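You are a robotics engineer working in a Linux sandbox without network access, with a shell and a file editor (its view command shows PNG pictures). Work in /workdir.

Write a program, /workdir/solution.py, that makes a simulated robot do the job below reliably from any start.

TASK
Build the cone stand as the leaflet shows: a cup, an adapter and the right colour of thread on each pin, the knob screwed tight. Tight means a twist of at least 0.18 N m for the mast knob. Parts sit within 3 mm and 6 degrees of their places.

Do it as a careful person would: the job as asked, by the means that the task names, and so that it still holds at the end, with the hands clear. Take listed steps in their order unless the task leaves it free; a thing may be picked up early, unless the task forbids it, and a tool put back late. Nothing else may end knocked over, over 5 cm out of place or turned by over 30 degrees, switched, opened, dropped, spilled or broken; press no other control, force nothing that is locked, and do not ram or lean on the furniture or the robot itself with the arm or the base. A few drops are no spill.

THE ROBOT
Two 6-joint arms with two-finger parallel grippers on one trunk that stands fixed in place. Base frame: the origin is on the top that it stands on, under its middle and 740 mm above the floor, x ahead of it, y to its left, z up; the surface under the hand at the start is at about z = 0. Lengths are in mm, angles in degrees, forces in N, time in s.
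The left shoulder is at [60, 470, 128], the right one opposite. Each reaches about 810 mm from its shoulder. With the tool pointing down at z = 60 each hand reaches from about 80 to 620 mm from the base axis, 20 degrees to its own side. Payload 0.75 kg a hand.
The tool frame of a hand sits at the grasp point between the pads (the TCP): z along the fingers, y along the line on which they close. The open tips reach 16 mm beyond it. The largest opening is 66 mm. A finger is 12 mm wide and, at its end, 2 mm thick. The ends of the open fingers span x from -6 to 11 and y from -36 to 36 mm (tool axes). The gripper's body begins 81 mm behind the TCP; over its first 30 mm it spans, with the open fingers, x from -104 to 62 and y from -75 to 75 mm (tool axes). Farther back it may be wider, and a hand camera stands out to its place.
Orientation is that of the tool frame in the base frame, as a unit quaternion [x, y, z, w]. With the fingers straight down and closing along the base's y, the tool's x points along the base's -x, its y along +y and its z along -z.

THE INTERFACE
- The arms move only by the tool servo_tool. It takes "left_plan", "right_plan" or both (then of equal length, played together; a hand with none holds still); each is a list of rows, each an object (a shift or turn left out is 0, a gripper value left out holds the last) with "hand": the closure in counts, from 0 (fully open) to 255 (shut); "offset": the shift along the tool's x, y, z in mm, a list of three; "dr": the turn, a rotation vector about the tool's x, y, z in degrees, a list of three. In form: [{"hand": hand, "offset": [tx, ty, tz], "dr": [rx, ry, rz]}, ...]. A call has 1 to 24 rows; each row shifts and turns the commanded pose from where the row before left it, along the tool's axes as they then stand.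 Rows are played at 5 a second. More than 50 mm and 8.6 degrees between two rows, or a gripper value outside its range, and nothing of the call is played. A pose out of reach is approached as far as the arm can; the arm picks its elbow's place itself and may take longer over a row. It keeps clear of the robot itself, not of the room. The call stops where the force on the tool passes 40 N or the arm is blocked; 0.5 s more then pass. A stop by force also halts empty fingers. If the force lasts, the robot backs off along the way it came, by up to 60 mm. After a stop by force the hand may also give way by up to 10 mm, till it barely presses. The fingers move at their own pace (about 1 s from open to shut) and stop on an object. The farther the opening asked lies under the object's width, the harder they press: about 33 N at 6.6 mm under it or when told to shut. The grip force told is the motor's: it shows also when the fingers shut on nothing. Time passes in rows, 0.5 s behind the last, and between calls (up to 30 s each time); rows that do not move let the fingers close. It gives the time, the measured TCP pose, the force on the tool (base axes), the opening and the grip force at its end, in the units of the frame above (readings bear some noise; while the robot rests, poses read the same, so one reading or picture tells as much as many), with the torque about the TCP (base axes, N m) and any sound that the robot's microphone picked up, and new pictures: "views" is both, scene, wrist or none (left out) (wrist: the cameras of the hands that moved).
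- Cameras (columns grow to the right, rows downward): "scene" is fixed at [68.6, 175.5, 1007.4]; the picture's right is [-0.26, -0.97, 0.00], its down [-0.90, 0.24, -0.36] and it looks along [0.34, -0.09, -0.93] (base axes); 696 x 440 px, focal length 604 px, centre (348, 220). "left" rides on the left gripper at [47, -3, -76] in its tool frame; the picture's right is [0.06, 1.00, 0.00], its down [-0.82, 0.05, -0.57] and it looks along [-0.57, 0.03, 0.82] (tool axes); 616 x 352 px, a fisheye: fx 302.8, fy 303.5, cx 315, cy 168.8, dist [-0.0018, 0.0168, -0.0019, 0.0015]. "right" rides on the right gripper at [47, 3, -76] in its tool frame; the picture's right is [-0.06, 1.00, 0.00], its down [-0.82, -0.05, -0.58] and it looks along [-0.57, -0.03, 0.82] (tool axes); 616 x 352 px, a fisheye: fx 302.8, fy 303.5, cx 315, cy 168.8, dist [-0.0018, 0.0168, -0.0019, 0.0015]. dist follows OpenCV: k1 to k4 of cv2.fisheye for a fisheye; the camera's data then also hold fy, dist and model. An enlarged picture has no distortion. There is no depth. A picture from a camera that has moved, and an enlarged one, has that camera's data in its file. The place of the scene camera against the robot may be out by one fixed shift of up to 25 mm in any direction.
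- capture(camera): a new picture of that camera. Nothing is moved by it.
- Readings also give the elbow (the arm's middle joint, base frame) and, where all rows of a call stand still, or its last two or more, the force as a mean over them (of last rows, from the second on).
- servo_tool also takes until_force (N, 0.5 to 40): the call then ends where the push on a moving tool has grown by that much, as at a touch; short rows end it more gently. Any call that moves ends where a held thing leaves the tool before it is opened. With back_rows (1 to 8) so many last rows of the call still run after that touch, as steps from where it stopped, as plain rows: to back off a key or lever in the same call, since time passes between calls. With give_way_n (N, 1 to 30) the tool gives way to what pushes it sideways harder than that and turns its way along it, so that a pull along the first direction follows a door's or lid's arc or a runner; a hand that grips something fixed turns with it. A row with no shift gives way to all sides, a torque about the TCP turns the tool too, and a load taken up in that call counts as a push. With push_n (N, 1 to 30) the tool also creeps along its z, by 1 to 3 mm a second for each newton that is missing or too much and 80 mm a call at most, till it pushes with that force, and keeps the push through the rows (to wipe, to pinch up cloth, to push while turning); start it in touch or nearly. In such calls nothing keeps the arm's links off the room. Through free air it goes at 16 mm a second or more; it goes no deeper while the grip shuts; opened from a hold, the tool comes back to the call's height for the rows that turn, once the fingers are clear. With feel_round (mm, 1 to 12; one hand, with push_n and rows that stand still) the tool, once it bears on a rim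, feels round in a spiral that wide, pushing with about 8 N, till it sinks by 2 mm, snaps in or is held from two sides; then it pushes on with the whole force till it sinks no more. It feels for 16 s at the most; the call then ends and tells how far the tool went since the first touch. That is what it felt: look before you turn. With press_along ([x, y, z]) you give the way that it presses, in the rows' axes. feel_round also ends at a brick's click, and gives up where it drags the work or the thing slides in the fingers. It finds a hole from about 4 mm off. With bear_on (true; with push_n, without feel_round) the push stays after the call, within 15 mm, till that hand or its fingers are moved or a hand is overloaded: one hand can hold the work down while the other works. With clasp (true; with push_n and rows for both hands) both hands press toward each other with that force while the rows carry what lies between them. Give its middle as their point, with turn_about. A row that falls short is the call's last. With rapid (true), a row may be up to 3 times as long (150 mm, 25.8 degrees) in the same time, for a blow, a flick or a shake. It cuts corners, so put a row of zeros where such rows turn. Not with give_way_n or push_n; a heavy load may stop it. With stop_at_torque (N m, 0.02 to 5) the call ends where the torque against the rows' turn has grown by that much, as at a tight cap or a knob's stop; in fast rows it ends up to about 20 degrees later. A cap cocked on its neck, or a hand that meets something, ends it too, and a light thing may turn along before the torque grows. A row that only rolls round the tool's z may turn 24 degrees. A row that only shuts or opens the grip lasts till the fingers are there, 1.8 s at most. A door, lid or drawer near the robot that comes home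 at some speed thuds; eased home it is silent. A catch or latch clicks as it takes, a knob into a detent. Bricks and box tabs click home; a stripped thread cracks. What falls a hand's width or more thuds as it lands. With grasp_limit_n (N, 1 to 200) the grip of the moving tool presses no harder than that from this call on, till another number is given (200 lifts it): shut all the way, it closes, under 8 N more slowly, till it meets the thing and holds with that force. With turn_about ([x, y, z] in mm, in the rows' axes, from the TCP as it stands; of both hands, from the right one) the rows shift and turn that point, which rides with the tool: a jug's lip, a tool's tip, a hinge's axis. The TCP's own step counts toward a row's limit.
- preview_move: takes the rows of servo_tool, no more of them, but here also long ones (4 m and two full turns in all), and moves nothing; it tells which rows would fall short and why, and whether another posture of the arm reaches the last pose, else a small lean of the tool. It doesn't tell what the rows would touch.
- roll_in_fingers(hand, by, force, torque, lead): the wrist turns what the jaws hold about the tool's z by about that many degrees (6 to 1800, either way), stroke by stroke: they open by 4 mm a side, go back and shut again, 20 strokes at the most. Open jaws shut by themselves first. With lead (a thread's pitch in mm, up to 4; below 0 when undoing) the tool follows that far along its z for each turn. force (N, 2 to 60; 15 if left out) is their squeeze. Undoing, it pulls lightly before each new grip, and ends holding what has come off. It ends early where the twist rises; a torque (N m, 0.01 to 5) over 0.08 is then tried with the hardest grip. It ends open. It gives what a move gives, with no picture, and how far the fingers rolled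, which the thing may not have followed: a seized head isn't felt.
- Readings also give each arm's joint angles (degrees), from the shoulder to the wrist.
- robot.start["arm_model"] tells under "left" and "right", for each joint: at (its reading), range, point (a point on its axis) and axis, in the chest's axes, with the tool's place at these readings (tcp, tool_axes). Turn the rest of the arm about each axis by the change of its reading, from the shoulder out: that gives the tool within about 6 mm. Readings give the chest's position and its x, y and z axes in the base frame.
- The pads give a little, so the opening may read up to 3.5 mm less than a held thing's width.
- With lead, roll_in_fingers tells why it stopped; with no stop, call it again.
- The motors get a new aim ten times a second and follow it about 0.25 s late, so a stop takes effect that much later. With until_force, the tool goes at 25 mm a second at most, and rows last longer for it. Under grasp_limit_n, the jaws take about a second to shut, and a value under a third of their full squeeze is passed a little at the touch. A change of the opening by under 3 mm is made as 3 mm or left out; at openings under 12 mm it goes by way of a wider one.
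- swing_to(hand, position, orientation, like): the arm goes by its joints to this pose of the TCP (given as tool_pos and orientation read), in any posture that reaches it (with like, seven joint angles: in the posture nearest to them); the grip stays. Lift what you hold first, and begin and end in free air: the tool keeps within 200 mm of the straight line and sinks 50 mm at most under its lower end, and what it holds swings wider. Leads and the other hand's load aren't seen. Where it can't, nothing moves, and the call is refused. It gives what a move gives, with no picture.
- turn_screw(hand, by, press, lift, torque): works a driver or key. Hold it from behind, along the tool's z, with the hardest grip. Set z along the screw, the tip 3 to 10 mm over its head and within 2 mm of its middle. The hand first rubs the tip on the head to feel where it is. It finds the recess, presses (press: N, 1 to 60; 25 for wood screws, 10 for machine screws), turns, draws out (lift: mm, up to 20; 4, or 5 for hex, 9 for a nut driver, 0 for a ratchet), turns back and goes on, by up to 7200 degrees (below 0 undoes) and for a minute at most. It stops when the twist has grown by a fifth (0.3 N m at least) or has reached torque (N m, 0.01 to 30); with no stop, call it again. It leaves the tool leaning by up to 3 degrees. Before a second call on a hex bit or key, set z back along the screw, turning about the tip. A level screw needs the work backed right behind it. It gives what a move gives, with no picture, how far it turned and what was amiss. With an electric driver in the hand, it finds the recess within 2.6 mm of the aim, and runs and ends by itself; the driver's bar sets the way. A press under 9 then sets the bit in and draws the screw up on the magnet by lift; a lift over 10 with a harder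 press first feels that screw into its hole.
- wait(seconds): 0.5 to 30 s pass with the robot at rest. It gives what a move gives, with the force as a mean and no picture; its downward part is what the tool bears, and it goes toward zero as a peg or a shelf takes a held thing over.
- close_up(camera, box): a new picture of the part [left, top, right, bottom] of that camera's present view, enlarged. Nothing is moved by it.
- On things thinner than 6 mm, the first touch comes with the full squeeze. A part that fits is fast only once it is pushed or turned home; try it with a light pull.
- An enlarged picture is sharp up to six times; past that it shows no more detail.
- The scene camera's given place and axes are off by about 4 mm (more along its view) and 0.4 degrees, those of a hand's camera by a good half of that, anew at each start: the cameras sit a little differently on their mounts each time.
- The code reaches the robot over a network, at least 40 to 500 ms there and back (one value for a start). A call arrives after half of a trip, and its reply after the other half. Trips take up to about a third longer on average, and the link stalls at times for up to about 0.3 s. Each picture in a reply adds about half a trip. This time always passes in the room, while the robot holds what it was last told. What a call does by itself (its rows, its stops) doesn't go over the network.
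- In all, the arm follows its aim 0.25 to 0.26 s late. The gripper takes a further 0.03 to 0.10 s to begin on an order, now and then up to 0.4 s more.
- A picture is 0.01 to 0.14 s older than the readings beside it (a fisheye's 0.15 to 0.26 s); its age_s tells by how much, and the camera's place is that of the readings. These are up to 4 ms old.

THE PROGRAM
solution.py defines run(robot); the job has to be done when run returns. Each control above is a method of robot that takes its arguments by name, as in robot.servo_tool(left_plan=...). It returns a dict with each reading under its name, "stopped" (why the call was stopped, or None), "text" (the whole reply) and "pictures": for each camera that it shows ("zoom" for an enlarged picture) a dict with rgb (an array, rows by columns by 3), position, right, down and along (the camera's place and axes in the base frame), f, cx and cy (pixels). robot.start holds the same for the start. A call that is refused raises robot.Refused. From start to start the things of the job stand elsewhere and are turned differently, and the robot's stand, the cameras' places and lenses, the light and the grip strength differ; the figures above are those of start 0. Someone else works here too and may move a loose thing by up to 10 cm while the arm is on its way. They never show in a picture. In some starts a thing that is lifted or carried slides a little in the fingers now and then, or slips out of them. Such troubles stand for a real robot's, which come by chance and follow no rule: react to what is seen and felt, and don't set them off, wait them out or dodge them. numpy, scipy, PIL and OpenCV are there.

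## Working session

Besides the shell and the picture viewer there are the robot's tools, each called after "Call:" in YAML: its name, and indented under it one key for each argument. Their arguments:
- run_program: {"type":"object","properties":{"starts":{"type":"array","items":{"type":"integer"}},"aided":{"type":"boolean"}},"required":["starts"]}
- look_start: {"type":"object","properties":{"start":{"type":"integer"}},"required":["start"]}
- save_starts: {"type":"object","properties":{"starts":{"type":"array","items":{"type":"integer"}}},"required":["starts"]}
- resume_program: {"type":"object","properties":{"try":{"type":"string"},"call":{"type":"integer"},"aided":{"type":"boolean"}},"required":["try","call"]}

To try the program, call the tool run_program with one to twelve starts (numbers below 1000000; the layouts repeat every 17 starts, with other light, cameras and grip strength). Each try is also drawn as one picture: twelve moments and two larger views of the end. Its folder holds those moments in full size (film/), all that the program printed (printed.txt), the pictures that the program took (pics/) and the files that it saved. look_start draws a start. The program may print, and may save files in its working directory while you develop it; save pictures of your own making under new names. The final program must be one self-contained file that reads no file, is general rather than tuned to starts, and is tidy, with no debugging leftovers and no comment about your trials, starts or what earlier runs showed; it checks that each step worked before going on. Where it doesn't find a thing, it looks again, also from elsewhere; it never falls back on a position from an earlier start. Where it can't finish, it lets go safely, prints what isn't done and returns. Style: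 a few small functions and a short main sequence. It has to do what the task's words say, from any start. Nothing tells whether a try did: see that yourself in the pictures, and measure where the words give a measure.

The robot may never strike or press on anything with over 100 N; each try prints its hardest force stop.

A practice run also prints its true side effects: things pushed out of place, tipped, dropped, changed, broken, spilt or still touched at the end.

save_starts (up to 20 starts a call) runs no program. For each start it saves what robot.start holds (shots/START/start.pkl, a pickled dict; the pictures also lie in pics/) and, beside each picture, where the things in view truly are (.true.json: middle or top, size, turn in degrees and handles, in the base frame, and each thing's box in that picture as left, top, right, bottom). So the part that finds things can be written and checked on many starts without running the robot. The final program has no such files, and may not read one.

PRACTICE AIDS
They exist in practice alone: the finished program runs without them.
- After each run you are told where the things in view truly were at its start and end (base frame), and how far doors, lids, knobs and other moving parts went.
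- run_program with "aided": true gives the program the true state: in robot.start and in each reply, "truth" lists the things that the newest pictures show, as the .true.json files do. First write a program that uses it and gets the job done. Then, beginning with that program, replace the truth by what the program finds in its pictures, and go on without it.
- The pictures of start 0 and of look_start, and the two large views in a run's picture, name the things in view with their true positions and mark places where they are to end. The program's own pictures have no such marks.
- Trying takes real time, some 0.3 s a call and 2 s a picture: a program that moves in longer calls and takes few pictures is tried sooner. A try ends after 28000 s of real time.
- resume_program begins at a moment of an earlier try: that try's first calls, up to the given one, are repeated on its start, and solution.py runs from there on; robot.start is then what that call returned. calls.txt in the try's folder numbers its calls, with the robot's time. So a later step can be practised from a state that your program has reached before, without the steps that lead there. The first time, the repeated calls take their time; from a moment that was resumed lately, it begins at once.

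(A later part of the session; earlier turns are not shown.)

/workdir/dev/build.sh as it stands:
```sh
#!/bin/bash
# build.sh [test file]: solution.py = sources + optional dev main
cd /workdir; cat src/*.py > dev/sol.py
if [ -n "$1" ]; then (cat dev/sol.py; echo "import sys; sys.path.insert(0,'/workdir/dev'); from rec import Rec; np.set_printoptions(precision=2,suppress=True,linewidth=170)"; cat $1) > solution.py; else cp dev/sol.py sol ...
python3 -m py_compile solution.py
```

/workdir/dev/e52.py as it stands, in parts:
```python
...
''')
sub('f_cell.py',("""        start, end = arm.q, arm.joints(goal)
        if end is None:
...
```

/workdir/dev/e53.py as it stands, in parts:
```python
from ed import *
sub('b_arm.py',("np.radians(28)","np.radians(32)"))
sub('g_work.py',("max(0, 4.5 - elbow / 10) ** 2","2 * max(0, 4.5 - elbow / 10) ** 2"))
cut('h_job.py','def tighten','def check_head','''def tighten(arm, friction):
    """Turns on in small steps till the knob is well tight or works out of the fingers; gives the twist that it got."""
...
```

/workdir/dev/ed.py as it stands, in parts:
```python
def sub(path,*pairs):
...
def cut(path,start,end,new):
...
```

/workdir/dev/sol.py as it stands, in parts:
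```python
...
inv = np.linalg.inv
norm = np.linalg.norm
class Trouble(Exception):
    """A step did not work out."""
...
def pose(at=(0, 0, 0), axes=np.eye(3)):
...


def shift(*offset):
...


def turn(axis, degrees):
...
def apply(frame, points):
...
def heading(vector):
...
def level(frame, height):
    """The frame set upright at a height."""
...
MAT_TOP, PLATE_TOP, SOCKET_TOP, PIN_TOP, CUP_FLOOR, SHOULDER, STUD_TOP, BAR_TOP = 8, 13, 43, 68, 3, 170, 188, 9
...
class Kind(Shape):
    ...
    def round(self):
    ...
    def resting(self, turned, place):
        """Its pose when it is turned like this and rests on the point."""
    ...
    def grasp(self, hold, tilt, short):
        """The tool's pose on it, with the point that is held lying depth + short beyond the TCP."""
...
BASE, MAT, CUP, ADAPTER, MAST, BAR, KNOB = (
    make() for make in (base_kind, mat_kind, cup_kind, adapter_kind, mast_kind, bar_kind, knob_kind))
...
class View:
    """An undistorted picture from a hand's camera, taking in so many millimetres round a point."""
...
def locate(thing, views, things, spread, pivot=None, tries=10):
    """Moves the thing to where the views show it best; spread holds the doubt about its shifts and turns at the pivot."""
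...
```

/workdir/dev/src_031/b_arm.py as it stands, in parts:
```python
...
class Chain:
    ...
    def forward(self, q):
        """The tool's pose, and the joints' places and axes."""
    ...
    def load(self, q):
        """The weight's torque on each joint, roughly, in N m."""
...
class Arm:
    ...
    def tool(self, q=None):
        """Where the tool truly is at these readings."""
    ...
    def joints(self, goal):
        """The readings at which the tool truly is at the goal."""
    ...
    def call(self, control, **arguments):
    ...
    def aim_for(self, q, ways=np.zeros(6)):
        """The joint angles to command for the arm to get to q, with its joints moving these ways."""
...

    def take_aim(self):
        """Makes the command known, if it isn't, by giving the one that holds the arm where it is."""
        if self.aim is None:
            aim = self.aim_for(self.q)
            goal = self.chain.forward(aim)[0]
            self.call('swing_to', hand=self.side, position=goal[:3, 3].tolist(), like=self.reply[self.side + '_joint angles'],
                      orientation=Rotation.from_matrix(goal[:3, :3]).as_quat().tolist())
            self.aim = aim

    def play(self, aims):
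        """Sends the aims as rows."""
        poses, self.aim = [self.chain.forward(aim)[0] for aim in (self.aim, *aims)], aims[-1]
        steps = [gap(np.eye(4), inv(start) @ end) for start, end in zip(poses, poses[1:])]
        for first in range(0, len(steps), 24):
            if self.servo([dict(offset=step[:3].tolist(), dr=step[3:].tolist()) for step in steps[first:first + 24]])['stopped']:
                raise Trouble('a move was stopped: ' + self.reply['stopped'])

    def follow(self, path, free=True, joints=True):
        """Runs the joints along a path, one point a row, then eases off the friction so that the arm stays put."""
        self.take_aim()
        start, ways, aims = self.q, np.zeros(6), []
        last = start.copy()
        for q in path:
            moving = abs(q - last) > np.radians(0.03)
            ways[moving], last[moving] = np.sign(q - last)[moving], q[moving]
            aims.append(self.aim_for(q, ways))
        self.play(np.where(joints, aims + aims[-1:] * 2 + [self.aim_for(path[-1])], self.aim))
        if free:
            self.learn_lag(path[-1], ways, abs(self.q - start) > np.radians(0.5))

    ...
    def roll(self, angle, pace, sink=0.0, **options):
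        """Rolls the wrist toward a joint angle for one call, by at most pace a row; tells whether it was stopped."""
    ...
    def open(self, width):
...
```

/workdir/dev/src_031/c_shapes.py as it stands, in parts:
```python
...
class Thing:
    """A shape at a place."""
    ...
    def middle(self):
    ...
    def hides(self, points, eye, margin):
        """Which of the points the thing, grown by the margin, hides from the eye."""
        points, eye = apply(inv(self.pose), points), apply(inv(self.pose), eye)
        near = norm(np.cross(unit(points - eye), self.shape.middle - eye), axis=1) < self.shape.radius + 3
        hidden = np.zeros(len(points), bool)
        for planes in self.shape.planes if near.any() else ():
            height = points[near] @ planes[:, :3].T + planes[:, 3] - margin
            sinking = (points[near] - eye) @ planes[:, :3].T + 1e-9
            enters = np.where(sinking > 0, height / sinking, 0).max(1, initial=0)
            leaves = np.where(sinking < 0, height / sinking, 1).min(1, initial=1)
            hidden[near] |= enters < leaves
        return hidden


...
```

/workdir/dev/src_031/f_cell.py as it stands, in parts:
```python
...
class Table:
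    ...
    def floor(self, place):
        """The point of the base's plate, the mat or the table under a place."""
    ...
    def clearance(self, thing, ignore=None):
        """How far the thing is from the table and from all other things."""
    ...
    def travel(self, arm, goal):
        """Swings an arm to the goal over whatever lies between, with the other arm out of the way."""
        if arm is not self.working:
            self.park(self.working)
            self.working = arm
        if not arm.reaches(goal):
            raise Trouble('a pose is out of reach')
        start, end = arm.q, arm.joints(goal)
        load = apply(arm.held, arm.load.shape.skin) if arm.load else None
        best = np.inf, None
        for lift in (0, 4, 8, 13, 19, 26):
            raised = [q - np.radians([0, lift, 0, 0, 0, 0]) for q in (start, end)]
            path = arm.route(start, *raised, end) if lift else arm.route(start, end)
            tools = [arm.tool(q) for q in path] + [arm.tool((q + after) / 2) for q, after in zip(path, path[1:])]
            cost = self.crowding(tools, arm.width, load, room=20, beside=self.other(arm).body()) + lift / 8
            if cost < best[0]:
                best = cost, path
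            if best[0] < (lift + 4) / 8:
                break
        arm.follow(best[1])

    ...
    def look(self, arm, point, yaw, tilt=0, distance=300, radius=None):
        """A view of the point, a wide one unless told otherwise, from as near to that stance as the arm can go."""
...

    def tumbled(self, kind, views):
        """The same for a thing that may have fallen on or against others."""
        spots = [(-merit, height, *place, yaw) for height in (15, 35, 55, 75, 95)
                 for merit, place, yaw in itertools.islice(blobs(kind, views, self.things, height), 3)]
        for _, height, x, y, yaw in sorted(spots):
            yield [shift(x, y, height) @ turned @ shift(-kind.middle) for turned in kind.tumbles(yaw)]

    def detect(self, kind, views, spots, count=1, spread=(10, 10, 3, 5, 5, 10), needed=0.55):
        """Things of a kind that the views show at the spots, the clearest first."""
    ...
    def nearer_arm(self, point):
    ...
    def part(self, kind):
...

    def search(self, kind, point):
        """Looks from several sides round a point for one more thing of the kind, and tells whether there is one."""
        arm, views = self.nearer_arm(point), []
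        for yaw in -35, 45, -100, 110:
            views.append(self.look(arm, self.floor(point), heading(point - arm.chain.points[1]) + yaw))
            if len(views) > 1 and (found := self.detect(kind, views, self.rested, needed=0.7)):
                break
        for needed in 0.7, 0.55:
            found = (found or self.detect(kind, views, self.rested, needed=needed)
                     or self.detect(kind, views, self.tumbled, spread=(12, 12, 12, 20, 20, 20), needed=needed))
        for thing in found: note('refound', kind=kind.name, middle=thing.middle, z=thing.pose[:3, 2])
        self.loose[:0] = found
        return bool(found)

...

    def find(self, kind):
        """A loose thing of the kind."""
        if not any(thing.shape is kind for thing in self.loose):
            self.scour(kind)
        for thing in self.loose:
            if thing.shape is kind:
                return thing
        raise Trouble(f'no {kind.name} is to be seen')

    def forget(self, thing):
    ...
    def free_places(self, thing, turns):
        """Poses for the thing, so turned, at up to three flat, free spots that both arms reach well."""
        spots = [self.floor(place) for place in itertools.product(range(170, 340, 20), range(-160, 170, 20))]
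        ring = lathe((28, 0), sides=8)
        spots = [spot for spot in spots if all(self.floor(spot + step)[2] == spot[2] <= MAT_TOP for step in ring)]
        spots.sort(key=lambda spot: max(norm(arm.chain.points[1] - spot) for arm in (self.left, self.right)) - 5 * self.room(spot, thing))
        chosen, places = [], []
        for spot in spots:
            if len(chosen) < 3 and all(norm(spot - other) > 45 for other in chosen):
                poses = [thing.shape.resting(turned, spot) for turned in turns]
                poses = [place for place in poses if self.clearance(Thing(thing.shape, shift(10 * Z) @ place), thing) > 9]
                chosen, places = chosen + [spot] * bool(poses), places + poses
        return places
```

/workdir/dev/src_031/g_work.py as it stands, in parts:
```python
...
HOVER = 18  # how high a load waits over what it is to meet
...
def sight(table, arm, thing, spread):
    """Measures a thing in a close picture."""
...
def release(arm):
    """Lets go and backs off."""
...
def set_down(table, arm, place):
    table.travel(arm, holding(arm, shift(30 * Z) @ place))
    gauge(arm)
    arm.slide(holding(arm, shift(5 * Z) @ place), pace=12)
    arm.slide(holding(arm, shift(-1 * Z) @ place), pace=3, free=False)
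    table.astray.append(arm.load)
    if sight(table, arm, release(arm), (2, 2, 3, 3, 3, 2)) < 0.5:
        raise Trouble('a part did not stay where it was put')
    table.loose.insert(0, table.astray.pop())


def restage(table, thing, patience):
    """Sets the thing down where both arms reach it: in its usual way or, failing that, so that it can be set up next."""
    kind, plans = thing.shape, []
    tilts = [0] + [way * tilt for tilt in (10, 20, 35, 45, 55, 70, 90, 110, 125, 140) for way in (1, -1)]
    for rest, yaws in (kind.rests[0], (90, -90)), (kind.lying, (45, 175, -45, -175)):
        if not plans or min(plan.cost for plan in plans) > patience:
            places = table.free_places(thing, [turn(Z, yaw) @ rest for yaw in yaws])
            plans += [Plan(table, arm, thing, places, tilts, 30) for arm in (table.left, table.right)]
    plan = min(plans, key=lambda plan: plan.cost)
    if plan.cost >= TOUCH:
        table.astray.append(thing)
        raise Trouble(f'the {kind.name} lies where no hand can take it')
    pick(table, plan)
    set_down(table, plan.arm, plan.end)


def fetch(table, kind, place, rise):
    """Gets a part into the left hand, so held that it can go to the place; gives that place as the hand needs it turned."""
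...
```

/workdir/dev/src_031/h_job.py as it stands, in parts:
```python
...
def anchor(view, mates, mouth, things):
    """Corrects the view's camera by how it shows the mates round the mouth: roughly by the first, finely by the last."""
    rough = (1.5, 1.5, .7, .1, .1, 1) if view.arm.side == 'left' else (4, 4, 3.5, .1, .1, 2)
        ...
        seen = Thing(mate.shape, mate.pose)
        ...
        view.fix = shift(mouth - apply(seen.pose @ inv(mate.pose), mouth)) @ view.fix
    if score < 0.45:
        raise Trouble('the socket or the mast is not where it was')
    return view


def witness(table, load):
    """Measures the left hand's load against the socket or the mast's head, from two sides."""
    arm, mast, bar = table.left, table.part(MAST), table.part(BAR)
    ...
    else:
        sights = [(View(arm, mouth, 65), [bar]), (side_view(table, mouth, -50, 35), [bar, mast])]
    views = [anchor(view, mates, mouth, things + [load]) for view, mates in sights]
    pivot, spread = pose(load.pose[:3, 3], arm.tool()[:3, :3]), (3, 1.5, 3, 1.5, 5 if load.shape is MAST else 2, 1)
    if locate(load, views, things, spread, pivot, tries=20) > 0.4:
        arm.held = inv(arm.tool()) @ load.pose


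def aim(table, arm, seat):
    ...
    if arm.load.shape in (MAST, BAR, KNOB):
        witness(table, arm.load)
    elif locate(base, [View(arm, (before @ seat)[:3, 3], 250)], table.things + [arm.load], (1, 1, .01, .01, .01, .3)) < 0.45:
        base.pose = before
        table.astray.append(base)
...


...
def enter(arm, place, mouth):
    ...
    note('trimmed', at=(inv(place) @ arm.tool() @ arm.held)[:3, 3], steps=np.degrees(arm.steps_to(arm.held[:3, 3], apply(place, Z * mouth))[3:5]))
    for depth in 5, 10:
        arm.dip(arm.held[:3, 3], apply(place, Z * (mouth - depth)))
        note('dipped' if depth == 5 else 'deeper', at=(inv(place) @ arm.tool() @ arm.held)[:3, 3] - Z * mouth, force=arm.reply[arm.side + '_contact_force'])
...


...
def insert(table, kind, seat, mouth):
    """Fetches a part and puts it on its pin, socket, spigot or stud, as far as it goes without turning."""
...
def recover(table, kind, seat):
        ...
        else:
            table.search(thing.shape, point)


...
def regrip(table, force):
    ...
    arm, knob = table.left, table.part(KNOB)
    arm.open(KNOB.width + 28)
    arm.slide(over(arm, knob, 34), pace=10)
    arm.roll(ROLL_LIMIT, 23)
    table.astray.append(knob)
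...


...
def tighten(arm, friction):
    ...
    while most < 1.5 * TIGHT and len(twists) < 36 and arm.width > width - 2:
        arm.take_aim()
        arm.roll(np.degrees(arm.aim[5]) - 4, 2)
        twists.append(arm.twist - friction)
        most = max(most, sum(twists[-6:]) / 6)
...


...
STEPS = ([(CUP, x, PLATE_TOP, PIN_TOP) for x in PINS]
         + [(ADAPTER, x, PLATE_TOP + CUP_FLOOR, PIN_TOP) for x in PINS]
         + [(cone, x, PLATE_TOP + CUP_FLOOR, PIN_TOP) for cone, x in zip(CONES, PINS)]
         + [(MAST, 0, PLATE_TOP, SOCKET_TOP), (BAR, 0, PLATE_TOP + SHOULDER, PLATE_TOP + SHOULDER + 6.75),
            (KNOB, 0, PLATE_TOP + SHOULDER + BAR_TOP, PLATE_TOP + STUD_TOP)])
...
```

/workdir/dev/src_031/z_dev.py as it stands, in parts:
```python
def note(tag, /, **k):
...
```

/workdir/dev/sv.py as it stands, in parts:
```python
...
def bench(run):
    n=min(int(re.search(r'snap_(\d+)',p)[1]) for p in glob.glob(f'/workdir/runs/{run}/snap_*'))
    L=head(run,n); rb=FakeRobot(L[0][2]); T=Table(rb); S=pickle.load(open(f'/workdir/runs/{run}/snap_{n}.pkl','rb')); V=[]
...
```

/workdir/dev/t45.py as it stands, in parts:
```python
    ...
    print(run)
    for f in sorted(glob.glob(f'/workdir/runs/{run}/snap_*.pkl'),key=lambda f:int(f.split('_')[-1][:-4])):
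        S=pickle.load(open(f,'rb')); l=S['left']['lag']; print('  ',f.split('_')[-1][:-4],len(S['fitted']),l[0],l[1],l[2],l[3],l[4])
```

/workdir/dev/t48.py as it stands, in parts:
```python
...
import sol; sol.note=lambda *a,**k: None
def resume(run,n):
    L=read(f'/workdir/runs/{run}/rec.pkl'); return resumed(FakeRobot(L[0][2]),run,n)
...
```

```bash
cd /workdir; awk '/plan kind=knob/{f=1} f' runs/031_start134/log.txt | grep -v "fit detect" | awk '!/detect/ || /score=0\.(5[5-9]|[6-9])/' | cut -c1-170 | sed -n 10,75p; grep -h -B1 "refound" runs/02[5-9]*/log.txt runs/031_start1{31,32,33,35,36,37,38,40,41,42,43}/log.txt | grep -h "detect kind" | cut -c1-150
```

```text
456 trimmed at=[-0.58 -0.77 13.54] steps=[-0.05 -0.06]
457 dipped at=[0.88 1.22 0.02] force=[-0.8  0.6  2.4]
458 deeper at=[ 2.87  1.49 -2.37] force=[-0.8  0.   5.8]
462   fit seated knob score=0.21 tries=10 moved=[-3.07 -0.18  0.23 -0.05  0.25  0.06]
465   fit seated knob score=0.19 tries=10 moved=[-1.64 -0.4  -0.35  0.35  0.55  0.  ]
467   fit seated knob score=0.23 tries=10 moved=[ 1.72 -0.3   3.78  0.09 -0.17  0.  ]
467 TROUBLE what=the knob is not on its seat
470   fit seated knob score=0.25 tries=10 moved=[ 2.23  0.21  2.41 -0.09  0.72 -0.04]
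473   fit seated knob score=0.19 tries=10 moved=[-1.15 -0.41  0.85 -0.02 -0.25  0.01]
475   fit seated knob score=0.20 tries=10 moved=[ 1.87  0.38  2.41  0.28 -0.17 -0.03]
479 detect kind=knob place=[ 404. -210.   19.] score=0.57 middle=[ 403.94 -217.04   22.69] z=[ 0.06 -1.    0.01] clear=1.83
482 detect kind=knob place=[ 404. -210.   19.] score=0.57 middle=[ 403.94 -217.04   22.69] z=[ 0.06 -1.    0.01] clear=1.83
482 detect kind=knob place=[ 365. -189.   19.] score=0.62 middle=[ 363.42 -192.54   23.27] z=[ 0.73 -0.68 -0.03] clear=2.23
485 detect kind=knob place=[503. 366.  11.] score=0.58 middle=[507.93 357.76  11.79] z=[-0.99 -0.13  0.09] clear=-3.94
485 detect kind=knob place=[ 413. -243.   19.] score=0.71 middle=[ 409.13 -237.92   20.18] z=[ 1.   -0.01  0.06] clear=-0.81
485 detect kind=knob place=[467. 366.  11.] score=0.59 middle=[470.09 369.2   12.88] z=[ 0.77  0.63 -0.04] clear=-3.54
485 detect kind=knob place=[431. 366.  11.] score=0.58 middle=[435.54 370.25  13.9 ] z=[-0.71 -0.7  -0.02] clear=-3.63
485 detect kind=knob place=[503. 366.  11.] score=0.58 middle=[507.93 357.76  11.79] z=[-0.99 -0.13  0.09] clear=-3.94
485 detect kind=knob place=[ 413. -243.   19.] score=0.71 middle=[ 409.13 -237.92   20.18] z=[ 1.   -0.01  0.06] clear=-0.81
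485 detect kind=knob place=[467. 366.  11.] score=0.59 middle=[470.09 369.2   12.88] z=[ 0.77  0.63 -0.04] clear=-3.54
485 detect kind=knob place=[431. 366.  11.] score=0.58 middle=[435.54 370.25  13.9 ] z=[-0.71 -0.7  -0.02] clear=-3.63
485 detect kind=knob place=[ 212. -144.   58.] score=0.61 middle=[ 212.58 -137.83   55.93] z=[ 0.87  0.43 -0.24] clear=25.00
485 detect kind=knob place=[ 227. -129.   78.] score=0.66 middle=[ 228.08 -123.41   70.22] z=[ 0.81  0.48 -0.34] clear=25.00
485 detect kind=knob place=[80. 15. 78.] score=0.57 middle=[84.11 14.07 77.32] z=[-0.33  0.03  0.94] clear=25.00
485 detect kind=knob place=[503. 366.  11.] score=0.58 middle=[507.93 357.76  11.79] z=[-0.99 -0.13  0.09] clear=-3.94
485 detect kind=knob place=[ 413. -243.   19.] score=0.71 middle=[ 409.13 -237.92   20.18] z=[ 1.   -0.01  0.06] clear=-0.81
485 detect kind=knob place=[467. 366.  11.] score=0.59 middle=[470.09 369.2   12.88] z=[ 0.77  0.63 -0.04] clear=-3.54
485 detect kind=knob place=[431. 366.  11.] score=0.58 middle=[435.54 370.25  13.9 ] z=[-0.71 -0.7  -0.02] clear=-3.63
485 detect kind=knob place=[ 212. -144.   58.] score=0.61 middle=[ 212.58 -137.83   55.93] z=[ 0.87  0.43 -0.24] clear=25.00
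485 detect kind=knob place=[ 227. -129.   78.] score=0.66 middle=[ 228.08 -123.41   70.22] z=[ 0.81  0.48 -0.34] clear=25.00
485 detect kind=knob place=[80. 15. 78.] score=0.57 middle=[84.11 14.07 77.32] z=[-0.33  0.03  0.94] clear=25.00
487 detect kind=knob place=[413. -48.  32.] score=0.65 middle=[412.5  -48.9   33.87] z=[ 1.    0.01 -0.  ] clear=0.44
487 detect kind=knob place=[ 152. -405.   11.] score=0.55 middle=[ 145.83 -421.07   16.36] z=[0.71 0.7  0.01] clear=3.48
493 detect kind=knob place=[332.  45.  19.] score=0.55 middle=[334.46  56.89  24.35] z=[-0.03  1.   -0.04] clear=-4.28
496 detect kind=knob place=[332.  45.  19.] score=0.55 middle=[334.46  56.89  24.35] z=[-0.03  1.   -0.04] clear=-4.28
499 detect kind=knob place=[332.  45.  19.] score=0.55 middle=[334.46  56.89  24.35] z=[-0.03  1.   -0.04] clear=-4.28
499 detect kind=knob place=[332.  45.  19.] score=0.55 middle=[334.46  56.89  24.35] z=[-0.03  1.   -0.04] clear=-4.28
499 detect kind=knob place=[254.  57.  38.] score=0.57 middle=[254.69  57.9   32.65] z=[0.03 0.53 0.85] clear=13.87
499 detect kind=knob place=[332.  45.  19.] score=0.55 middle=[334.46  56.89  24.35] z=[-0.03  1.   -0.04] clear=-4.28
499 detect kind=knob place=[254.  57.  38.] score=0.57 middle=[254.69  57.9   32.65] z=[0.03 0.53 0.85] clear=13.87
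499 refound kind=knob middle=[254.69  57.9   32.65] z=[0.03 0.53 0.85]
499 plan kind=knob side=left cost=5.31 grasp=[ -3.42   0.    19.4    0.   160.     0.  ] start=[254.6   53.52  25.95 -23.49  26.75  88.16] end=[377.42  45.77 200.    -0. 
504   fit sight knob score=0.00 tries=10 moved=[0. 0. 0. 0. 0. 0.]
504 TROUBLE what=the knob is not where it was
512 detect kind=knob place=[530.   9.  19.] score=0.60 middle=[533.54  12.45  21.38] z=[-0.67 -0.74  0.  ] clear=0.55
515 detect kind=knob place=[530.   9.  19.] score=0.60 middle=[533.54  12.45  21.38] z=[-0.67 -0.74  0.  ] clear=0.55
518 detect kind=knob place=[530.   9.  19.] score=0.60 middle=[533.54  12.45  21.38] z=[-0.67 -0.74  0.  ] clear=0.55
518 detect kind=knob place=[530.   9.  19.] score=0.60 middle=[533.54  12.45  21.38] z=[-0.67 -0.74  0.  ] clear=0.55
518 detect kind=knob place=[419. -27.  98.] score=0.55 middle=[418.93 -24.05  90.43] z=[ 0.61 -0.01  0.79] clear=18.87
518 detect kind=knob place=[335. 372.  58.] score=0.63 middle=[333.77 373.96  55.85] z=[-0.01 -0.56 -0.83] clear=-5.16
518 detect kind=knob place=[554. 120.  98.] score=0.60 middle=[567.18 116.87  95.08] z=[-0.05  0.92  0.38] clear=-4.55
518 detect kind=knob place=[530.   9.  19.] score=0.60 middle=[533.54  12.45  21.38] z=[-0.67 -0.74  0.  ] clear=0.55
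518 detect kind=knob place=[419. -27.  98.] score=0.55 middle=[418.93 -24.05  90.43] z=[ 0.61 -0.01  0.79] clear=18.87
518 detect kind=knob place=[335. 372.  58.] score=0.63 middle=[333.77 373.96  55.85] z=[-0.01 -0.56 -0.83] clear=-5.16
518 detect kind=knob place=[554. 120.  98.] score=0.60 middle=[567.18 116.87  95.08] z=[-0.05  0.92  0.38] clear=-4.55
520 detect kind=knob place=[410. -45.  32.] score=0.57 middle=[408.29 -43.51  33.47] z=[-0.   -1.    0.02] clear=-0.02
520 detect kind=knob place=[ 152. -405.   11.] score=0.71 middle=[ 150.25 -419.47   17.48] z=[ 1.    0.05 -0.06] clear=4.25
529 detect kind=knob place=[ 356. -108.   19.] score=0.57 middle=[354.41 -97.97  21.63] z=[-0.71 -0.7  -0.02] clear=-6.21
532 detect kind=knob place=[ 356. -108.   19.] score=0.57 middle=[354.41 -97.97  21.63] z=[-0.71 -0.7  -0.02] clear=-6.21
532 detect kind=knob place=[ 356. -108.   19.] score=0.57 middle=[354.41 -97.97  21.63] z=[-0.71 -0.7  -0.02] clear=-6.21
532 detect kind=knob place=[254.  57.  38.] score=0.58 middle=[255.32  58.59  37.91] z=[-0.04 -0.56 -0.83] clear=16.78
532 detect kind=knob place=[ 356. -108.   19.] score=0.57 middle=[354.41 -97.97  21.63] z=[-0.71 -0.7  -0.02] clear=-6.21
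532 detect kind=knob place=[254.  57.  38.] score=0.58 middle=[255.32  58.59  37.91] z=[-0.04 -0.56 -0.83] clear=16.78
539 detect kind=knob place=[ 467. -231.   19.] score=0.62 middle=[ 455.93 -216.13   11.48] z=[-0.   -0.02  1.  ] clear=-3.64
543 detect kind=knob place=[425. -69.  19.] score=0.70 middle=[428.85 -68.36  16.07] z=[-0.  0.  1.] clear=0.04
546 detect kind=knob place=[425. -69.  19.] score=0.70 middle=[428.85 -68.36  16.07] z=[-0.  0.  1.] clear=0.04
371 detect kind=mast place=[275. 159.] scores=[0.88] middle=[275.38 150.94  22.2 ]
319 detect kind=yellow cone place=[434. 123.] scores=[0.84] middle=[437.19 124.28  25.75]
429 detect kind=blue cone place=[410. -90.] scores=[0.84] middle=[405.49 -89.64  24.71]
492 detect kind=mast place=[263. 153.] scores=[0.9] middle=[261.89 146.02  22.62]
383 detect kind=mast place=[263.  84.] scores=[0.48] middle=[264.6   77.91  23.31]
530 detect kind=bar place=[485. 231.] scores=[0.22] middle=[485.2  242.42  22.56]
251 detect kind=yellow cone place=[ 281. -135.] scores=[0.34] middle=[ 279.2  -158.51   29.35]
261 detect kind=yellow cone place=[527.  48.] scores=[0.31] middle=[524.96  45.22  26.41]
269 detect kind=yellow cone place=[ 503. -117.] scores=[0.36] middle=[ 527.1  -118.69   29.55]
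284 detect kind=yellow cone place=[206.  63.] scores=[0.62] middle=[202.04  56.31  18.73]
294 detect kind=yellow cone place=[518. 153.] scores=[0.27 0.38] middle=[509.11 149.44  27.08]
302 detect kind=yellow cone place=[ 500. -114.] scores=[0.36] middle=[ 525.4  -116.72   29.89]
317 detect kind=yellow cone place=[ 506. -123.] scores=[0.36] middle=[ 529.79 -122.49   28.82]
327 detect kind=yellow cone place=[524. -51.] scores=[0.19 0.3 ] middle=[511.9  -49.84  26.18]
372 detect kind=green cone place=[431. 123.] scores=[0.33] middle=[429.6  121.4   39.23]
381 detect kind=green cone place=[ 389. -171.] scores=[0.89] middle=[ 386.78 -176.26   33.25]
468 detect kind=mast place=[287. 135.] scores=[0.85] middle=[286.09 145.11  20.71]
51 detect kind=cup place=[380. 315.] score=0.91 middle=[379.6  314.18  13.35] z=[-0.02  0.01  1.  ]
514 detect kind=knob place=[194. 327.] score=0.53 middle=[205.26 329.13  11.23] z=[ 0.99 -0.01 -0.13]
73 detect kind=cup place=[407. 372.] score=0.95 middle=[407.03 373.47  12.87] z=[-0.02  0.01  1.  ]
181 detect kind=adapter place=[257. 432.] score=0.88 middle=[255.87 433.52  24.62] z=[-0.01  0.    1.  ]
356 detect kind=green cone place=[170. -36.] score=0.84 middle=[170.09 -36.89  32.92] z=[-0.    0.01  1.  ]
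86 detect kind=cup place=[437. 450.] score=0.88 middle=[434.8  447.91  13.92] z=[-0.01 -0.01  1.  ]
80 detect kind=cup place=[371. 252.] score=0.91 middle=[368.41 257.67  26.21] z=[-0.02  0.02  1.  ]
228 detect kind=adapter place=[290. 360.] score=0.95 middle=[288.38 359.64  25.59] z=[-0.01  0.01  1.  ]
276 detect kind=adapter place=[335. 345.] score=0.95 middle=[335.29 344.31  25.57] z=[-0.  0.  1.]
218 detect kind=adapter place=[329. 357.] score=0.89 middle=[329.91 354.9   17.04] z=[ 0.34 -0.94 -0.05]
268 detect kind=adapter place=[173. -66.] score=0.95 middle=[171.78 -66.74  17.92] z=[-0.    0.01  1.  ]
365 detect kind=red cone place=[173. -57.] score=0.89 middle=[169.02 -64.8   34.12] z=[0.01 0.   1.  ]
505 detect kind=mast place=[272. 156.] score=0.87 middle=[269.46 151.7   24.01] z=[ 0.02 -1.   -0.  ]
765 detect kind=knob place=[248. -60.] score=0.93 middle=[249.38 -60.61  15.29] z=[-0.01  0.    1.  ]
63 detect kind=cup place=[410. 438.] score=0.96 middle=[406.92 438.62  12.38] z=[-0.01 -0.    1.  ]
270 detect kind=adapter place=[428. 339.] score=0.94 middle=[430.85 337.1   17.19] z=[ 0.99 -0.14 -0.09]
517 detect kind=adapter place=[191.  93.] score=0.87 middle=[193.02  89.06   9.04] z=[-0.74 -0.66 -0.09]
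673 detect kind=knob place=[ 203. -105.   18.] score=0.79 middle=[ 202.74 -102.99    9.19] z=[-0.73  0.06  0.68] clear=-2.07
135 detect kind=cup place=[434.  315.   16.5] score=0.93 middle=[432.2  314.13  13.32] z=[-0.01  0.01  1.  ] clear=-0.57
241 detect kind=adapter place=[275.  357.   28.7] score=0.81 middle=[280.67 354.21  18.21] z=[ 0.49 -0.86 -0.13] clear=0.21
516 detect kind=green cone place=[173.  -57.   36.7] score=0.95 middle=[172.24 -56.57  34.38] z=[ 0. -0.  1.] clear=0.63
58 detect kind=cup place=[386.  363.   16.5] score=0.86 middle=[383.   362.39  15.  ] z=[-0.02  0.    1.  ] clear=1.09
148 detect kind=adapter place=[389.  375.   28.7] score=0.75 middle=[387.04 376.12  25.52] z=[-0.02  0.02  1.  ] clear=-0.44
131 detect kind=cup place=[404.  369.   16.5] score=0.94 middle=[402.82 367.72  12.75] z=[0. 0. 1.] clear=-0.81
80 detect kind=cup place=[416.  369.   16.5] score=0.88 middle=[413.98 369.02  13.36] z=[-0.02  0.    1.  ] clear=-0.57
51 detect kind=cup place=[359.  348.   16.5] score=0.91 middle=[357.71 348.33  13.51] z=[-0.03  0.01  1.  ] clear=-0.84
400 detect kind=mast place=[263. 146.  27.] score=0.90 middle=[261.86 150.31  24.43] z=[ 0.   -1.    0.01] clear=0.22
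600 detect kind=mast place=[260.52 137.01  27.  ] score=0.92 middle=[259.62 141.59  23.97] z=[ 0.05 -1.   -0.  ] clear=-0.63
289 detect kind=red cone place=[170.   57.   36.7] score=0.92 middle=[170.78  54.62  34.08] z=[0.   0.01 1.  ] clear=0.20
```

```bash
cd /workdir/dev; cat ed.py; cat > e54.py <<'E'
from ed import *
sub('c_shapes.py',("hidden[near] |= enters < leaves","hidden[near] |= (enters < leaves) & (leaves < 1)"))
cut('b_arm.py','    def take_aim(self):','    def play(self','''    def take_aim(self):
        """Commands the pose that holds the arm where it is. The command is lost at a stop, and wanders as rows add up."""
        aim = self.aim_for(self.q)
        goal = self.chain.forward(aim)[0]
        try:
            self.call('swing_to', hand=self.side, position=goal[:3, 3].tolist(), like=self.reply[self.side + '_joint angles'],
                      orientation=Rotation.from_matrix(goal[:3, :3]).as_quat().tolist())
        except self.robot.Refused:
            note('REFUSED', side=self.side)
            aim = aim if self.aim is None else self.aim
        self.aim = aim

''')
sub('b_arm.py',('''        self.take_aim()
        start, ways''','''        if self.aim is None:
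            self.take_aim()
        start, ways'''),('''        self.take_aim()
        way = np''','''        if self.aim is None:
            self.take_aim()
        way = np'''))
sub('f_cell.py',('''        start, end = arm.q, arm.joints(goal)
''','''        arm.take_aim()
        start, end = arm.q, arm.joints(goal)
'''),
('''    def tumbled(self, kind, views):
        """The same for a thing that may have fallen on or against others."""
        spots = [(-merit, height, *place, yaw) for height in (15, 35, 55, 75, 95)''',
'''    def tumbled(self, kind, views, ground):
        """The same for a thing that may have fallen on or against others."""
        spots = [(-merit, height, *place, yaw) for height in ground + np.arange(7, 90, 20)'''),
('''        spots = [spot for spot in spots if all(self.floor(spot + step)[2] == spot[2] <= MAT_TOP for step in ring)]
''','''        spots = [spot for spot in spots if all(self.floor(spot + step)[2] == spot[2] <= MAT_TOP for step in ring)
                 and norm(spot - thing.middle) > 40]
'''))
cut('f_cell.py','    def search(self','    def find(self','''    def confirm(self, thing):
        """Whether a close look shows the thing where it is thought to be."""
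        arm, kind = self.nearer_arm(thing.middle), thing.shape
        for yaw in 0, 70:
            view = self.look(arm, thing.middle, heading(thing.middle - arm.chain.points[1]) + yaw, 0, 200 + kind.radius, kind.radius + 20)
            if locate(Thing(kind, thing.pose), [view], self.things, (4, 4, 3, 4, 4, 4)) > 0.6:
                return True
        return False

    def search(self, kind, point):
        """Looks from several sides round a point for one more thing of the kind, and tells whether there is one."""
        arm, views, refuted = self.nearer_arm(point), [], []
        tumbled = functools.partial(self.tumbled, ground=max(point[2], MAT_TOP))
        for yaw, spots in (-35, None), (45, self.rested), (-100, self.rested), (110, self.rested), (None, tumbled):
            if yaw:
                views.append(self.look(arm, point, heading(point - arm.chain.points[1]) + yaw))
            spread = (12, 12, 12, 20, 20, 20) if spots is tumbled else (10, 10, 3, 5, 5, 10)
            for thing in self.detect(kind, views, spots, spread=spread, needed=0.7 if len(views) < 4 else 0.55) if spots else ():
                if all(norm(thing.middle - spot) > 10 for spot in refuted) and self.confirm(thing):
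                    note('refound', kind=kind.name, middle=thing.middle, z=thing.pose[:3, 2])
                    self.loose.insert(0, thing)
                    return True
                refuted.append(thing.middle)
        return False

    def scour(self, kind):
        """Looks on the guide bar and all over the table for one more thing of the kind."""
        if self.part(BAR) and self.search(kind, apply(self.part(BAR).pose, Z * BAR_TOP)):
            return
        for y, x in itertools.product((0, 180, 360, -180, -360), (-150, 0, 130)):
            point = self.floor(self.base.pose[:3, 3] + (x, y, 0))
            arm = self.nearer_arm(point)
            for thing in self.detect(kind, [self.look(arm, point, heading(point - arm.chain.points[1]))], self.rested, needed=0.45):
                if self.search(kind, self.floor(thing.middle)):
                    return

''')
sub('g_work.py',('''    table.astray.append(arm.load)
    if sight(table, arm, release(arm), (2, 2, 3, 3, 3, 2)) < 0.5:
''','''    table.astray.append(arm.load)
    thing = release(arm)
    if thing.pose[2, 2] > 0.9:
        thing.pose = level(thing.pose, thing.pose[2, 3])
    if sight(table, arm, thing, (2, 2, 3, 3, 3, 2)) < 0.5:
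'''),
('''    """Sets the thing down where both arms reach it: in its usual way or, failing that, so that it can be set up next."""''',
 '''    """Sets the thing down where both arms reach it: in its usual way, leaning so that it rights itself, or ready for that."""'''),
('''    for rest, yaws in (kind.rests[0], (90, -90)), (kind.lying, (45, 175, -45, -175)):
''','''    for rest, yaws in (kind.rests[0], (90, -90)), (turn(Y, 17), range(0, 360 * kind.round, 45)), (kind.lying, (45, 175, -45, -175)):
'''))
sub('h_job.py',('''    """Corrects the view's camera by how it shows the mates round the mouth: roughly by the first, finely by the last."""''',
'''    """Corrects the view's camera by the mates round the mouth, roughly by the first and finely by the last, if it shows them."""'''),
('''    if score < 0.45:
        raise Trouble('the socket or the mast is not where it was')
    return view
''','''    return score > 0.45
'''),
('''"""Measures the left hand's load against the socket or the mast's head, from two sides."""''',
 '''"""Measures the left hand's load against the socket or the mast's head, from two sides; tells whether these are there."""'''),
('''    views = [anchor(view, mates, mouth, things + [load]) for view, mates in sights]
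''','''    views = [view for view, mates in sights if anchor(view, mates, mouth, things + [load])]
'''),
('''    if locate(load, views, things, spread, pivot, tries=20) > 0.4:
        arm.held = inv(arm.tool()) @ load.pose
''','''    if views and locate(load, views, things, spread, pivot, tries=20) > 0.4:
        arm.held = inv(arm.tool()) @ load.pose
    return bool(views)
'''),
('''        witness(table, arm.load)
    elif locate(base, [View(arm, (before @ seat)[:3, 3], 250)], table.things + [arm.load], (1, 1, .01, .01, .01, .3)) < 0.45:
''','''        there = witness(table, arm.load)
    else:
        there = locate(base, [View(arm, (before @ seat)[:3, 3], 250)], table.things + [arm.load], (1, 1, .01, .01, .01, .3)) > 0.45
    if not there:
'''),
('''    for depth in 5, 10:
''','''    for depth in (5, 10) if arm.load.shape.play > 0.5 else (5,):
'''),
("table.search(thing.shape, point)","table.search(thing.shape, table.floor(point))"),
('''    arm.open(KNOB.width + 28)
''','''    arm.open(KNOB.width + 28)
    arm.take_aim()
'''),
('''        arm.take_aim()
        arm.roll(np.degrees(arm.aim[5]) - 4, 2)
''','''        if arm.roll(np.degrees(arm.aim[5]) - 4, 2):
            break
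'''))
E
python3 e54.py; ./build.sh; cat > t50.py <<'E'
"""t50.py part: plans for dropped parts"""
from t48 import *
LOG=[]
def fake_pick(T,plan):
    a=plan.arm; LOG.append('%s%.0f(t%.0f z%.2f)'%(a.side[0],plan.cost,np.degrees(np.arctan2(plan.grasp[0,2],-plan.grasp[2,2])),plan.end[2,2])); a.load=plan.thing
def fake_down(T,arm,place):
    arm.load.pose=level(place,T.floor(place[:3,3])[2]) if place[2,2]>.9 else place; T.forget(arm.load); T.loose.insert(0,arm.load); arm.load=None
sol.pick,sol.set_down=fake_pick,fake_down
import glob,re
rng=np.random.default_rng(int(sys.argv[1]))
for it in range(int(sys.argv[2])):
    run=rng.choice(['031_start%d'%s for s in (131,132,133,135,136,137,138,140,141,143)])
    S=sorted(int(re.search(r'snap_(\d+)',p)[1]) for p in glob.glob(f'/workdir/runs/{run}/snap_*'))
    k=rng.choice([1,3,4,5,6,7,8,9,10,11,14,14,14]); T=resume(run,S[k]); kind,x,z,m=STEPS[k]; th=T.find(kind)
    for _ in range(200):
        a=rng.random(); p=th.middle*a+(1-a)*apply(T.base.pose,(x,0,0))+rng.normal(size=3)*45
        rest=turn(Y,180) if kind in(CUP,KNOB) and (kind is CUP or rng.random()<.5) else kind.rests[-1]
        cand=Thing(kind,kind.resting(turn(Z,rng.random()*360)@rest,T.floor(p)))
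        if T.clearance(Thing(kind,shift(3*Z)@cand.pose),th)>2: break
    th.pose=cand.pose; LOG.clear(); t0=time.process_time(); txt='%s %s %s %s'%(run[-3:],kind.name,th.middle.round(),th.pose[:3,2].round(1))
    try: fetch(T,kind,T.base.pose@shift(x,0,z),m-z+HOVER)
    except Trouble as e: LOG.append('TROUBLE '+str(e))
    print(txt,' > '.join(LOG),'%.0fs'%(time.process_time()-t0),flush=True)
E
sed -i 's/^def resume(run,n):/def resume(run,n):\n    L=[next(iter(__import__("sv").head(run,1)))]; return resumed(FakeRobot(L[0][2]),run,n)\ndef _old(run,n):/' t48.py
sed -i 's/read(f.\/workdir\/runs\/{run}\/rec.pkl.)$/read(f"\/workdir\/runs\/{run}\/rec.pkl") if DEV.get("rec") else [(0, 0, robot.start)]/' ../src/z_dev.py; grep -n "L = read" ../src/z_dev.py; ./build.sh
(timeout 550 python3 t50.py 0 30 > /tmp/a0.txt 2>&1 &) ; timeout 550 python3 t50.py 1 30 > /tmp/a1.txt 2>&1; sleep 5; cat /tmp/a0.txt /tmp/a1.txt
```

```text
def sub(path,*pairs):
    path='/workdir/src/'+path; s=open(path).read()
    for a,b in pairs:
        assert s.count(a)==1,(path,a,s.count(a))
        s=s.replace(a,b)
    open(path,'w').write(s)
def cut(path,start,end,new):
    path='/workdir/src/'+path; s=open(path).read(); i=s.index(start); j=s.index(end,i) if end else len(s)
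    open(path,'w').write(s[:i]+new+s[j:])
32:    L = read(f"/workdir/runs/{run}/rec.pkl") if DEV.get("rec") else [(0, 0, robot.start)]
141 green cone [ 431. -144.   26.] [-0.4 -0.9 -0.1] r8(t-45 z1.00) > l0(t0 z1.00) 2s
138 cup [447. 324.  14.] [ 0.  0. -1.] l86(t-140 z0.00) > r62(t-45 z1.00) > l38(t10 z1.00) 20s
131 green cone [ 398. -166.   26.] [ 1.   0.1 -0.1] r11(t55 z1.00) > l0(t0 z1.00) 2s
137 blue cone [377. -45.  26.] [ 0.4 -0.9 -0.1] r7(t-45 z1.00) > l0(t0 z1.00) 3s
137 adapter [406. 345.  18.] [-0.1  1.  -0.1] l23(t-55 z0.96) > l8(t0 z1.00) 10s
135 knob [438. 204.  21.] [0.8 0.7 0. ] l73(t70 z0.96) > l3(t0 z1.00) 9s
140 knob [299. 148.  21.] [0.8 0.6 0. ] l14(t-110 z0.00) > l10(t-90 z0.00) > r25(t55 z1.00) > l3(t0 z1.00) 40s
140 cup [360. 336.  14.] [-0.  0. -1.] l85(t-140 z0.00) > r62(t-45 z1.00) > l26(t10 z1.00) 19s
143 green cone [ 412. -145.   26.] [ 0.7 -0.7 -0.1] r7(t-45 z1.00) > l0(t0 z1.00) 2s
138 knob [228.  -5.  21.] [ 0.3 -0.9  0. ] r19(t55 z1.00) > l3(t0 z1.00) 5s
138 knob [437. 120.  16.] [ 0. -0. -1.] l97(t140 z0.00) > l18(t55 z1.00) > l3(t0 z1.00) 16s
135 knob [198. -38.  13.] [0.6 0.8 0. ] r25(t55 z1.00) > l3(t0 z1.00) 5s
136 yellow cone [461. -32.  26.] [-0.8  0.6 -0.1] l30(t70 z0.96) > l0(t0 z1.00) 6s
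140 red cone [ 360. -250.   18.] [-1.  -0.3 -0.1] r11(t-45 z1.00) > l0(t0 z1.00) 2s
137 adapter [226. 349.  18.] [-0.7  0.7 -0.1] l34(t55 z1.00) > l8(t0 z1.00) 3s
137 blue cone [372. -42.  26.] [ 1.  -0.2 -0.1] r21(t-55 z1.00) > l0(t0 z1.00) 2s
135 adapter [297. 416.  18.] [ 0.2 -1.  -0.1] l39(t-45 z1.00) > l8(t0 z1.00) 4s
133 cup [257. 308.  14.] [-0. -0. -1.] l83(t140 z0.00) > r69(t-45 z1.00) > l11(t0 z1.00) 21s
136 knob [458. 151.  21.] [-0.6 -0.8  0. ] l18(t-110 z0.00) > l115(t70 z0.96) > l3(t0 z1.00) 28s
132 red cone [ 555. -162.   18.] [ 0.6 -0.8 -0.1] r23(t55 z1.00) > l0(t0 z1.00) 1s
136 red cone [ 442. -155.   26.] [-0.9 -0.5 -0.1] r18(t-45 z1.00) > l0(t0 z1.00) 2s
143 adapter [291. 343.  18.] [ 1.  -0.  -0.1] l71(t55 z1.00) > l8(t0 z1.00) 6s
133 knob [230.  56.  21.] [-0.6  0.8  0. ] l24(t55 z1.00) > l3(t0 z1.00) 7s
138 knob [255. -56.  21.] [ 0.8 -0.7  0. ] r18(t55 z1.00) > l3(t0 z1.00) 5s
132 blue cone [370. -89.  26.] [ 0.7  0.7 -0.1] l30(t70 z0.96) > l0(t0 z1.00) 5s
132 yellow cone [401. -67.  26.] [-0.3  0.9 -0.1] l94(t-55 z1.00) > l0(t0 z1.00) 5s
143 adapter [273. 377.  18.] [-1.   0.2 -0.1] l42(t55 z1.00) > l8(t0 z1.00) 5s
140 knob [186.   9.  13.] [-0.6 -0.8  0. ] r48(t-45 z1.00) > l3(t0 z1.00) 11s
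132 knob [341. -28.  21.] [1.  0.3 0. ] r59(t110 z0.00) > l47(t70 z0.96) > l3(t0 z1.00) 26s
133 yellow cone [454. -66.  26.] [ 0.  -1.  -0.1] r19(t55 z1.00) > l0(t0 z1.00) 2s
136 red cone [ 515. -252.   18.] [-0.3  1.  -0.1] r7(t-45 z1.00) > l0(t0 z1.00) 1s
133 knob [317. 124.  21.] [0.3 1.  0. ] l44(t-90 z0.00) > r18(t55 z1.00) > l3(t0 z1.00) 17s
136 knob [313.  43.  21.] [-0.8 -0.6  0. ] l17(t55 z1.00) > l3(t0 z1.00) 9s
133 yellow cone [443.  36.  26.] [-0.1 -1.  -0.1] r30(t-55 z1.00) > l0(t0 z1.00) 3s
141 knob [304.  55.  21.] [-0.2 -1.   0. ] l19(t55 z1.00) > l3(t0 z1.00) 6s
143 adapter [306. 275.  18.] [ 0.8 -0.6 -0.1] l81(t70 z0.96) > l8(t0 z1.00) 8s
136 green cone [269. -25.  26.] [ 1.  -0.1 -0.1] r17(t70 z0.96) > l0(t0 z1.00) 6s
131 adapter [311. 229.  18.] [ 0.6 -0.8 -0.1] l55(t70 z0.96) > l8(t0 z1.00) 6s
141 knob [268. -54.  21.] [-0.7  0.7  0. ] r15(t-35 z1.00) > l3(t0 z1.00) 9s
137 cup [434. 280.  14.] [ 0. -0. -1.] TROUBLE the cup lies where no hand can take it 12s
143 adapter [334. 332.  18.] [-0.   1.  -0.1] l30(t70 z0.96) > l8(t0 z1.00) 8s
135 adapter [329. 199.  18.] [ 0.5  0.8 -0.1] l84(t70 z0.96) > l8(t0 z1.00) 12s
137 blue cone [290. -17.  26.] [-0.4  0.9 -0.1] r22(t-55 z1.00) > l0(t0 z1.00) 3s
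136 adapter [290. 394.  18.] [-1.   0.1 -0.1] l37(t55 z1.00) > l8(t0 z1.00) 3s
133 adapter [277. 272.  18.] [-0.9  0.5 -0.1] l36(t55 z1.00) > l8(t0 z1.00) 5s
137 knob [295.   2.  21.] [-0.9  0.3  0. ] r18(t55 z1.00) > l3(t0 z1.00) 7s
137 adapter [237. 355.  18.] [-0.8 -0.5 -0.1] l26(t55 z1.00) > l8(t0 z1.00) 3s
143 adapter [290. 320.  18.] [-1.  -0.3 -0.1] l41(t55 z1.00) > l8(t0 z1.00) 6s
138 knob [ 274. -146.   16.] [-0. -0. -1.] r85(t140 z0.00) > l111(t70 z0.96) > l4(t0 z1.00) 27s
131 adapter [303. 127.  18.] [ 0.2  1.  -0.1] l76(t90 z-0.12) > r39(t-45 z1.00) > l8(t0 z1.00) 20s
143 cup [447. 248.  14.] [-0. -0. -1.] l116(t-140 z0.00) > l49(t45 z1.00) > l14(t0 z1.00) 30s
132 yellow cone [292. 253.  26.] [ 0.9 -0.5 -0.1] l80(t70 z0.96) > l0(t0 z1.00) 6s
135 cup [456. 308.  14.] [ 0. -0. -1.] l91(t-140 z0.00) > r42(t-35 z1.00) > l11(t0 z1.00) 32s
135 knob [356. 153.  29.] [-0. -0. -1.] l83(t-125 z0.00) > r63(t55 z1.00) > l3(t0 z1.00) 20s
135 red cone [522. -82.  26.] [-0.1  1.  -0.1] l55(t-55 z1.00) > l0(t0 z1.00) 2s
133 yellow cone [448. 100.  26.] [-0.1  1.  -0.1] l34(t-55 z1.00) > l0(t0 z1.00) 3s
140 knob [131. -81.  13.] [0.8 0.5 0. ] r17(t55 z1.00) > l3(t0 z1.00) 3s
143 adapter [328. 367.  18.] [ 1.   0.3 -0.1] l40(t55 z1.00) > l8(t0 z1.00) 5s
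138 yellow cone [421. -60.  26.] [-0.3  1.  -0.1] l25(t-55 z1.00) > l0(t0 z1.00) 2s
137 blue cone [354. -34.  26.] [ 1.   0.  -0.1] r73(t-55 z1.00) > l0(t0 z1.00) 3s
```

```bash
cd /workdir/dev; cat > t51.py <<'E'
import glob,re
for f in sorted(glob.glob('/workdir/runs/0[123]*/log.txt')):
    kind=None; prev=[]
    for l in open(f):
        m=re.search(r'plan kind=(\w+)( cone)? side=(\w)',l)
        if m: kind=('cone' if m.group(2) else m.group(1))+' '+m.group(3)
        if 'left the tool' in l and l.split()[1].startswith('[') and not any('stroke' in p or 'tightened' in p for p in prev[-6:]):
            print(f.split('/')[-2],kind,l.split()[0],re.search(r'row \d+',l)[0],'| after:',prev[-1][:60].strip())
        prev.append(l)
E
python3 t51.py
```

```text
013_start0 knob l 441 row 6 | after: 439 shut miss=[-0.29 -0.83  0.57 -0.2   0.16  0.14] width=25
025_start105 cone l 311 row 8 | after: 309 shut miss=[ 0.33  0.07 -0.07  0.07  0.05 -0.25] width=34
025_start105 cone l 421 row 6 | after: 419 shut miss=[-0.49  0.54  0.41  0.07 -0.04  0.09] width=33
025_start105 mast l 484 row 4 | after: 482 shut miss=[-0.68 -0.47 -0.07 -0.04  0.08 -0.09] width=11
025_start111 bar l 522 row 7 | after: 521 shut miss=[ 0.49 -0.03  1.34 -0.17 -0.15  0.16] width=21
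028_start116 adapter l 171 row 5 | after: 169 shut miss=[ 0.64  0.07 -0.34  0.04  0.04  0.14] width=20
028_start121 cup l 62 row 8 | after: 61 trimmed at=[ 0.41  0.68 59.09] steps=[ 0.2  -0.04]Traceback (most recent call last):
  File "/workdir/dev/t51.py", line 8, in <module>
    print(f.split('/')[-2],kind,l.split()[0],re.search(r'row \d+',l)[0],'| after:',prev[-1][:60].strip())
                                             ~~~~~~~~~~~~~~~~~~~~~~~^^^
TypeError: 'NoneType' object is not subscriptable
```

```bash
cd /workdir/dev; sed -i "s/re.search(r'row \\\\d+',l)\[0\]/l[20:50]/" t51.py; python3 t51.py | cut -c1-150; grep -l "not in the fingers" ../runs/0[23]*/log.txt
```

```text
013_start0 knob l 441 opped: stopped in row 6 (left  | after: 439 shut miss=[-0.29 -0.83  0.57 -0.2   0.16  0.14] width=25
025_start105 cone l 311 opped: stopped in row 8 (left  | after: 309 shut miss=[ 0.33  0.07 -0.07  0.07  0.05 -0.25] width=34
025_start105 cone l 421 opped: stopped in row 6 (left  | after: 419 shut miss=[-0.49  0.54  0.41  0.07 -0.04  0.09] width=33
025_start105 mast l 484 opped: stopped in row 4 (left  | after: 482 shut miss=[-0.68 -0.47 -0.07 -0.04  0.08 -0.09] width=11
025_start111 bar l 522 opped: stopped in row 7 (left  | after: 521 shut miss=[ 0.49 -0.03  1.34 -0.17 -0.15  0.16] width=21
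028_start116 adapter l 171 opped: stopped in row 5 (left  | after: 169 shut miss=[ 0.64  0.07 -0.34  0.04  0.04  0.14] width=20
028_start121 cup l 62 pped: stopped in row 8 (left h | after: 61 trimmed at=[ 0.41  0.68 59.09] steps=[ 0.2  -0.04]
028_start121 cup l 64 ed: stopped (left hand): the h | after: 62 TROUBLE what=a move was stopped: stopped in row 8 (left h
028_start121 adapter l 266 opped: stopped in row 7 (left  | after: 264 shut miss=[ 0.61  0.24 -0.85  0.1  -0.03  0.02] width=21
028_start124 adapter l 208 opped: stopped in row 6 (left  | after: 206 shut miss=[ 1.08  0.   -0.5   0.03 -0.06 -0.03] width=19
028_start124 mast l 495 opped: stopped in row 6 (left  | after: 494 shut miss=[-0.51 -0.57  0.54 -0.07 -0.12  0.25] width=11
028_start129 cup l 53 pped: stopped in row 7 (left h | after: 52 shut miss=[ 0.61 -0.13 -0.38 -0.02 -0.01  0.04] width=48.
028_start129 adapter l 255 opped: stopped in row 12 (left | after: 253 shut miss=[-0.41 -0.42  0.19 -0.06 -0.1  -0.17] width=20
028_start129 adapter l 507 opped: stopped in row 8 (left  | after: 506 shut miss=[-0.65 -0.16  0.46 -0.16 -0.02 -0.15] width=19
031_start131 adapter l 231 opped: stopped in row 4 (left  | after: 229 shut miss=[ 0.59 -0.91 -0.57 -0.14 -0.23  0.18] width=19
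031_start142 mast l 390 opped: stopped in row 6 (left  | after: 389 shut miss=[-0.14 -0.47  1.55  0.41  0.08  0.08] width=11
031_start142 mast l 590 opped: stopped in row 5 (left  | after: 588 shut miss=[ 0.13  0.49  0.48 -0.01 -0.13 -0.14] width=11
031_start143 cone l 279 opped: stopped in row 5 (left  | after: 277 shut miss=[-0.26 -1.68  0.57 -0.28 -0.14 -0.18] width=35
```

```bash
cd /workdir/dev; ./build.sh; cp -r ../src src_032
```

```text
(no output)
```

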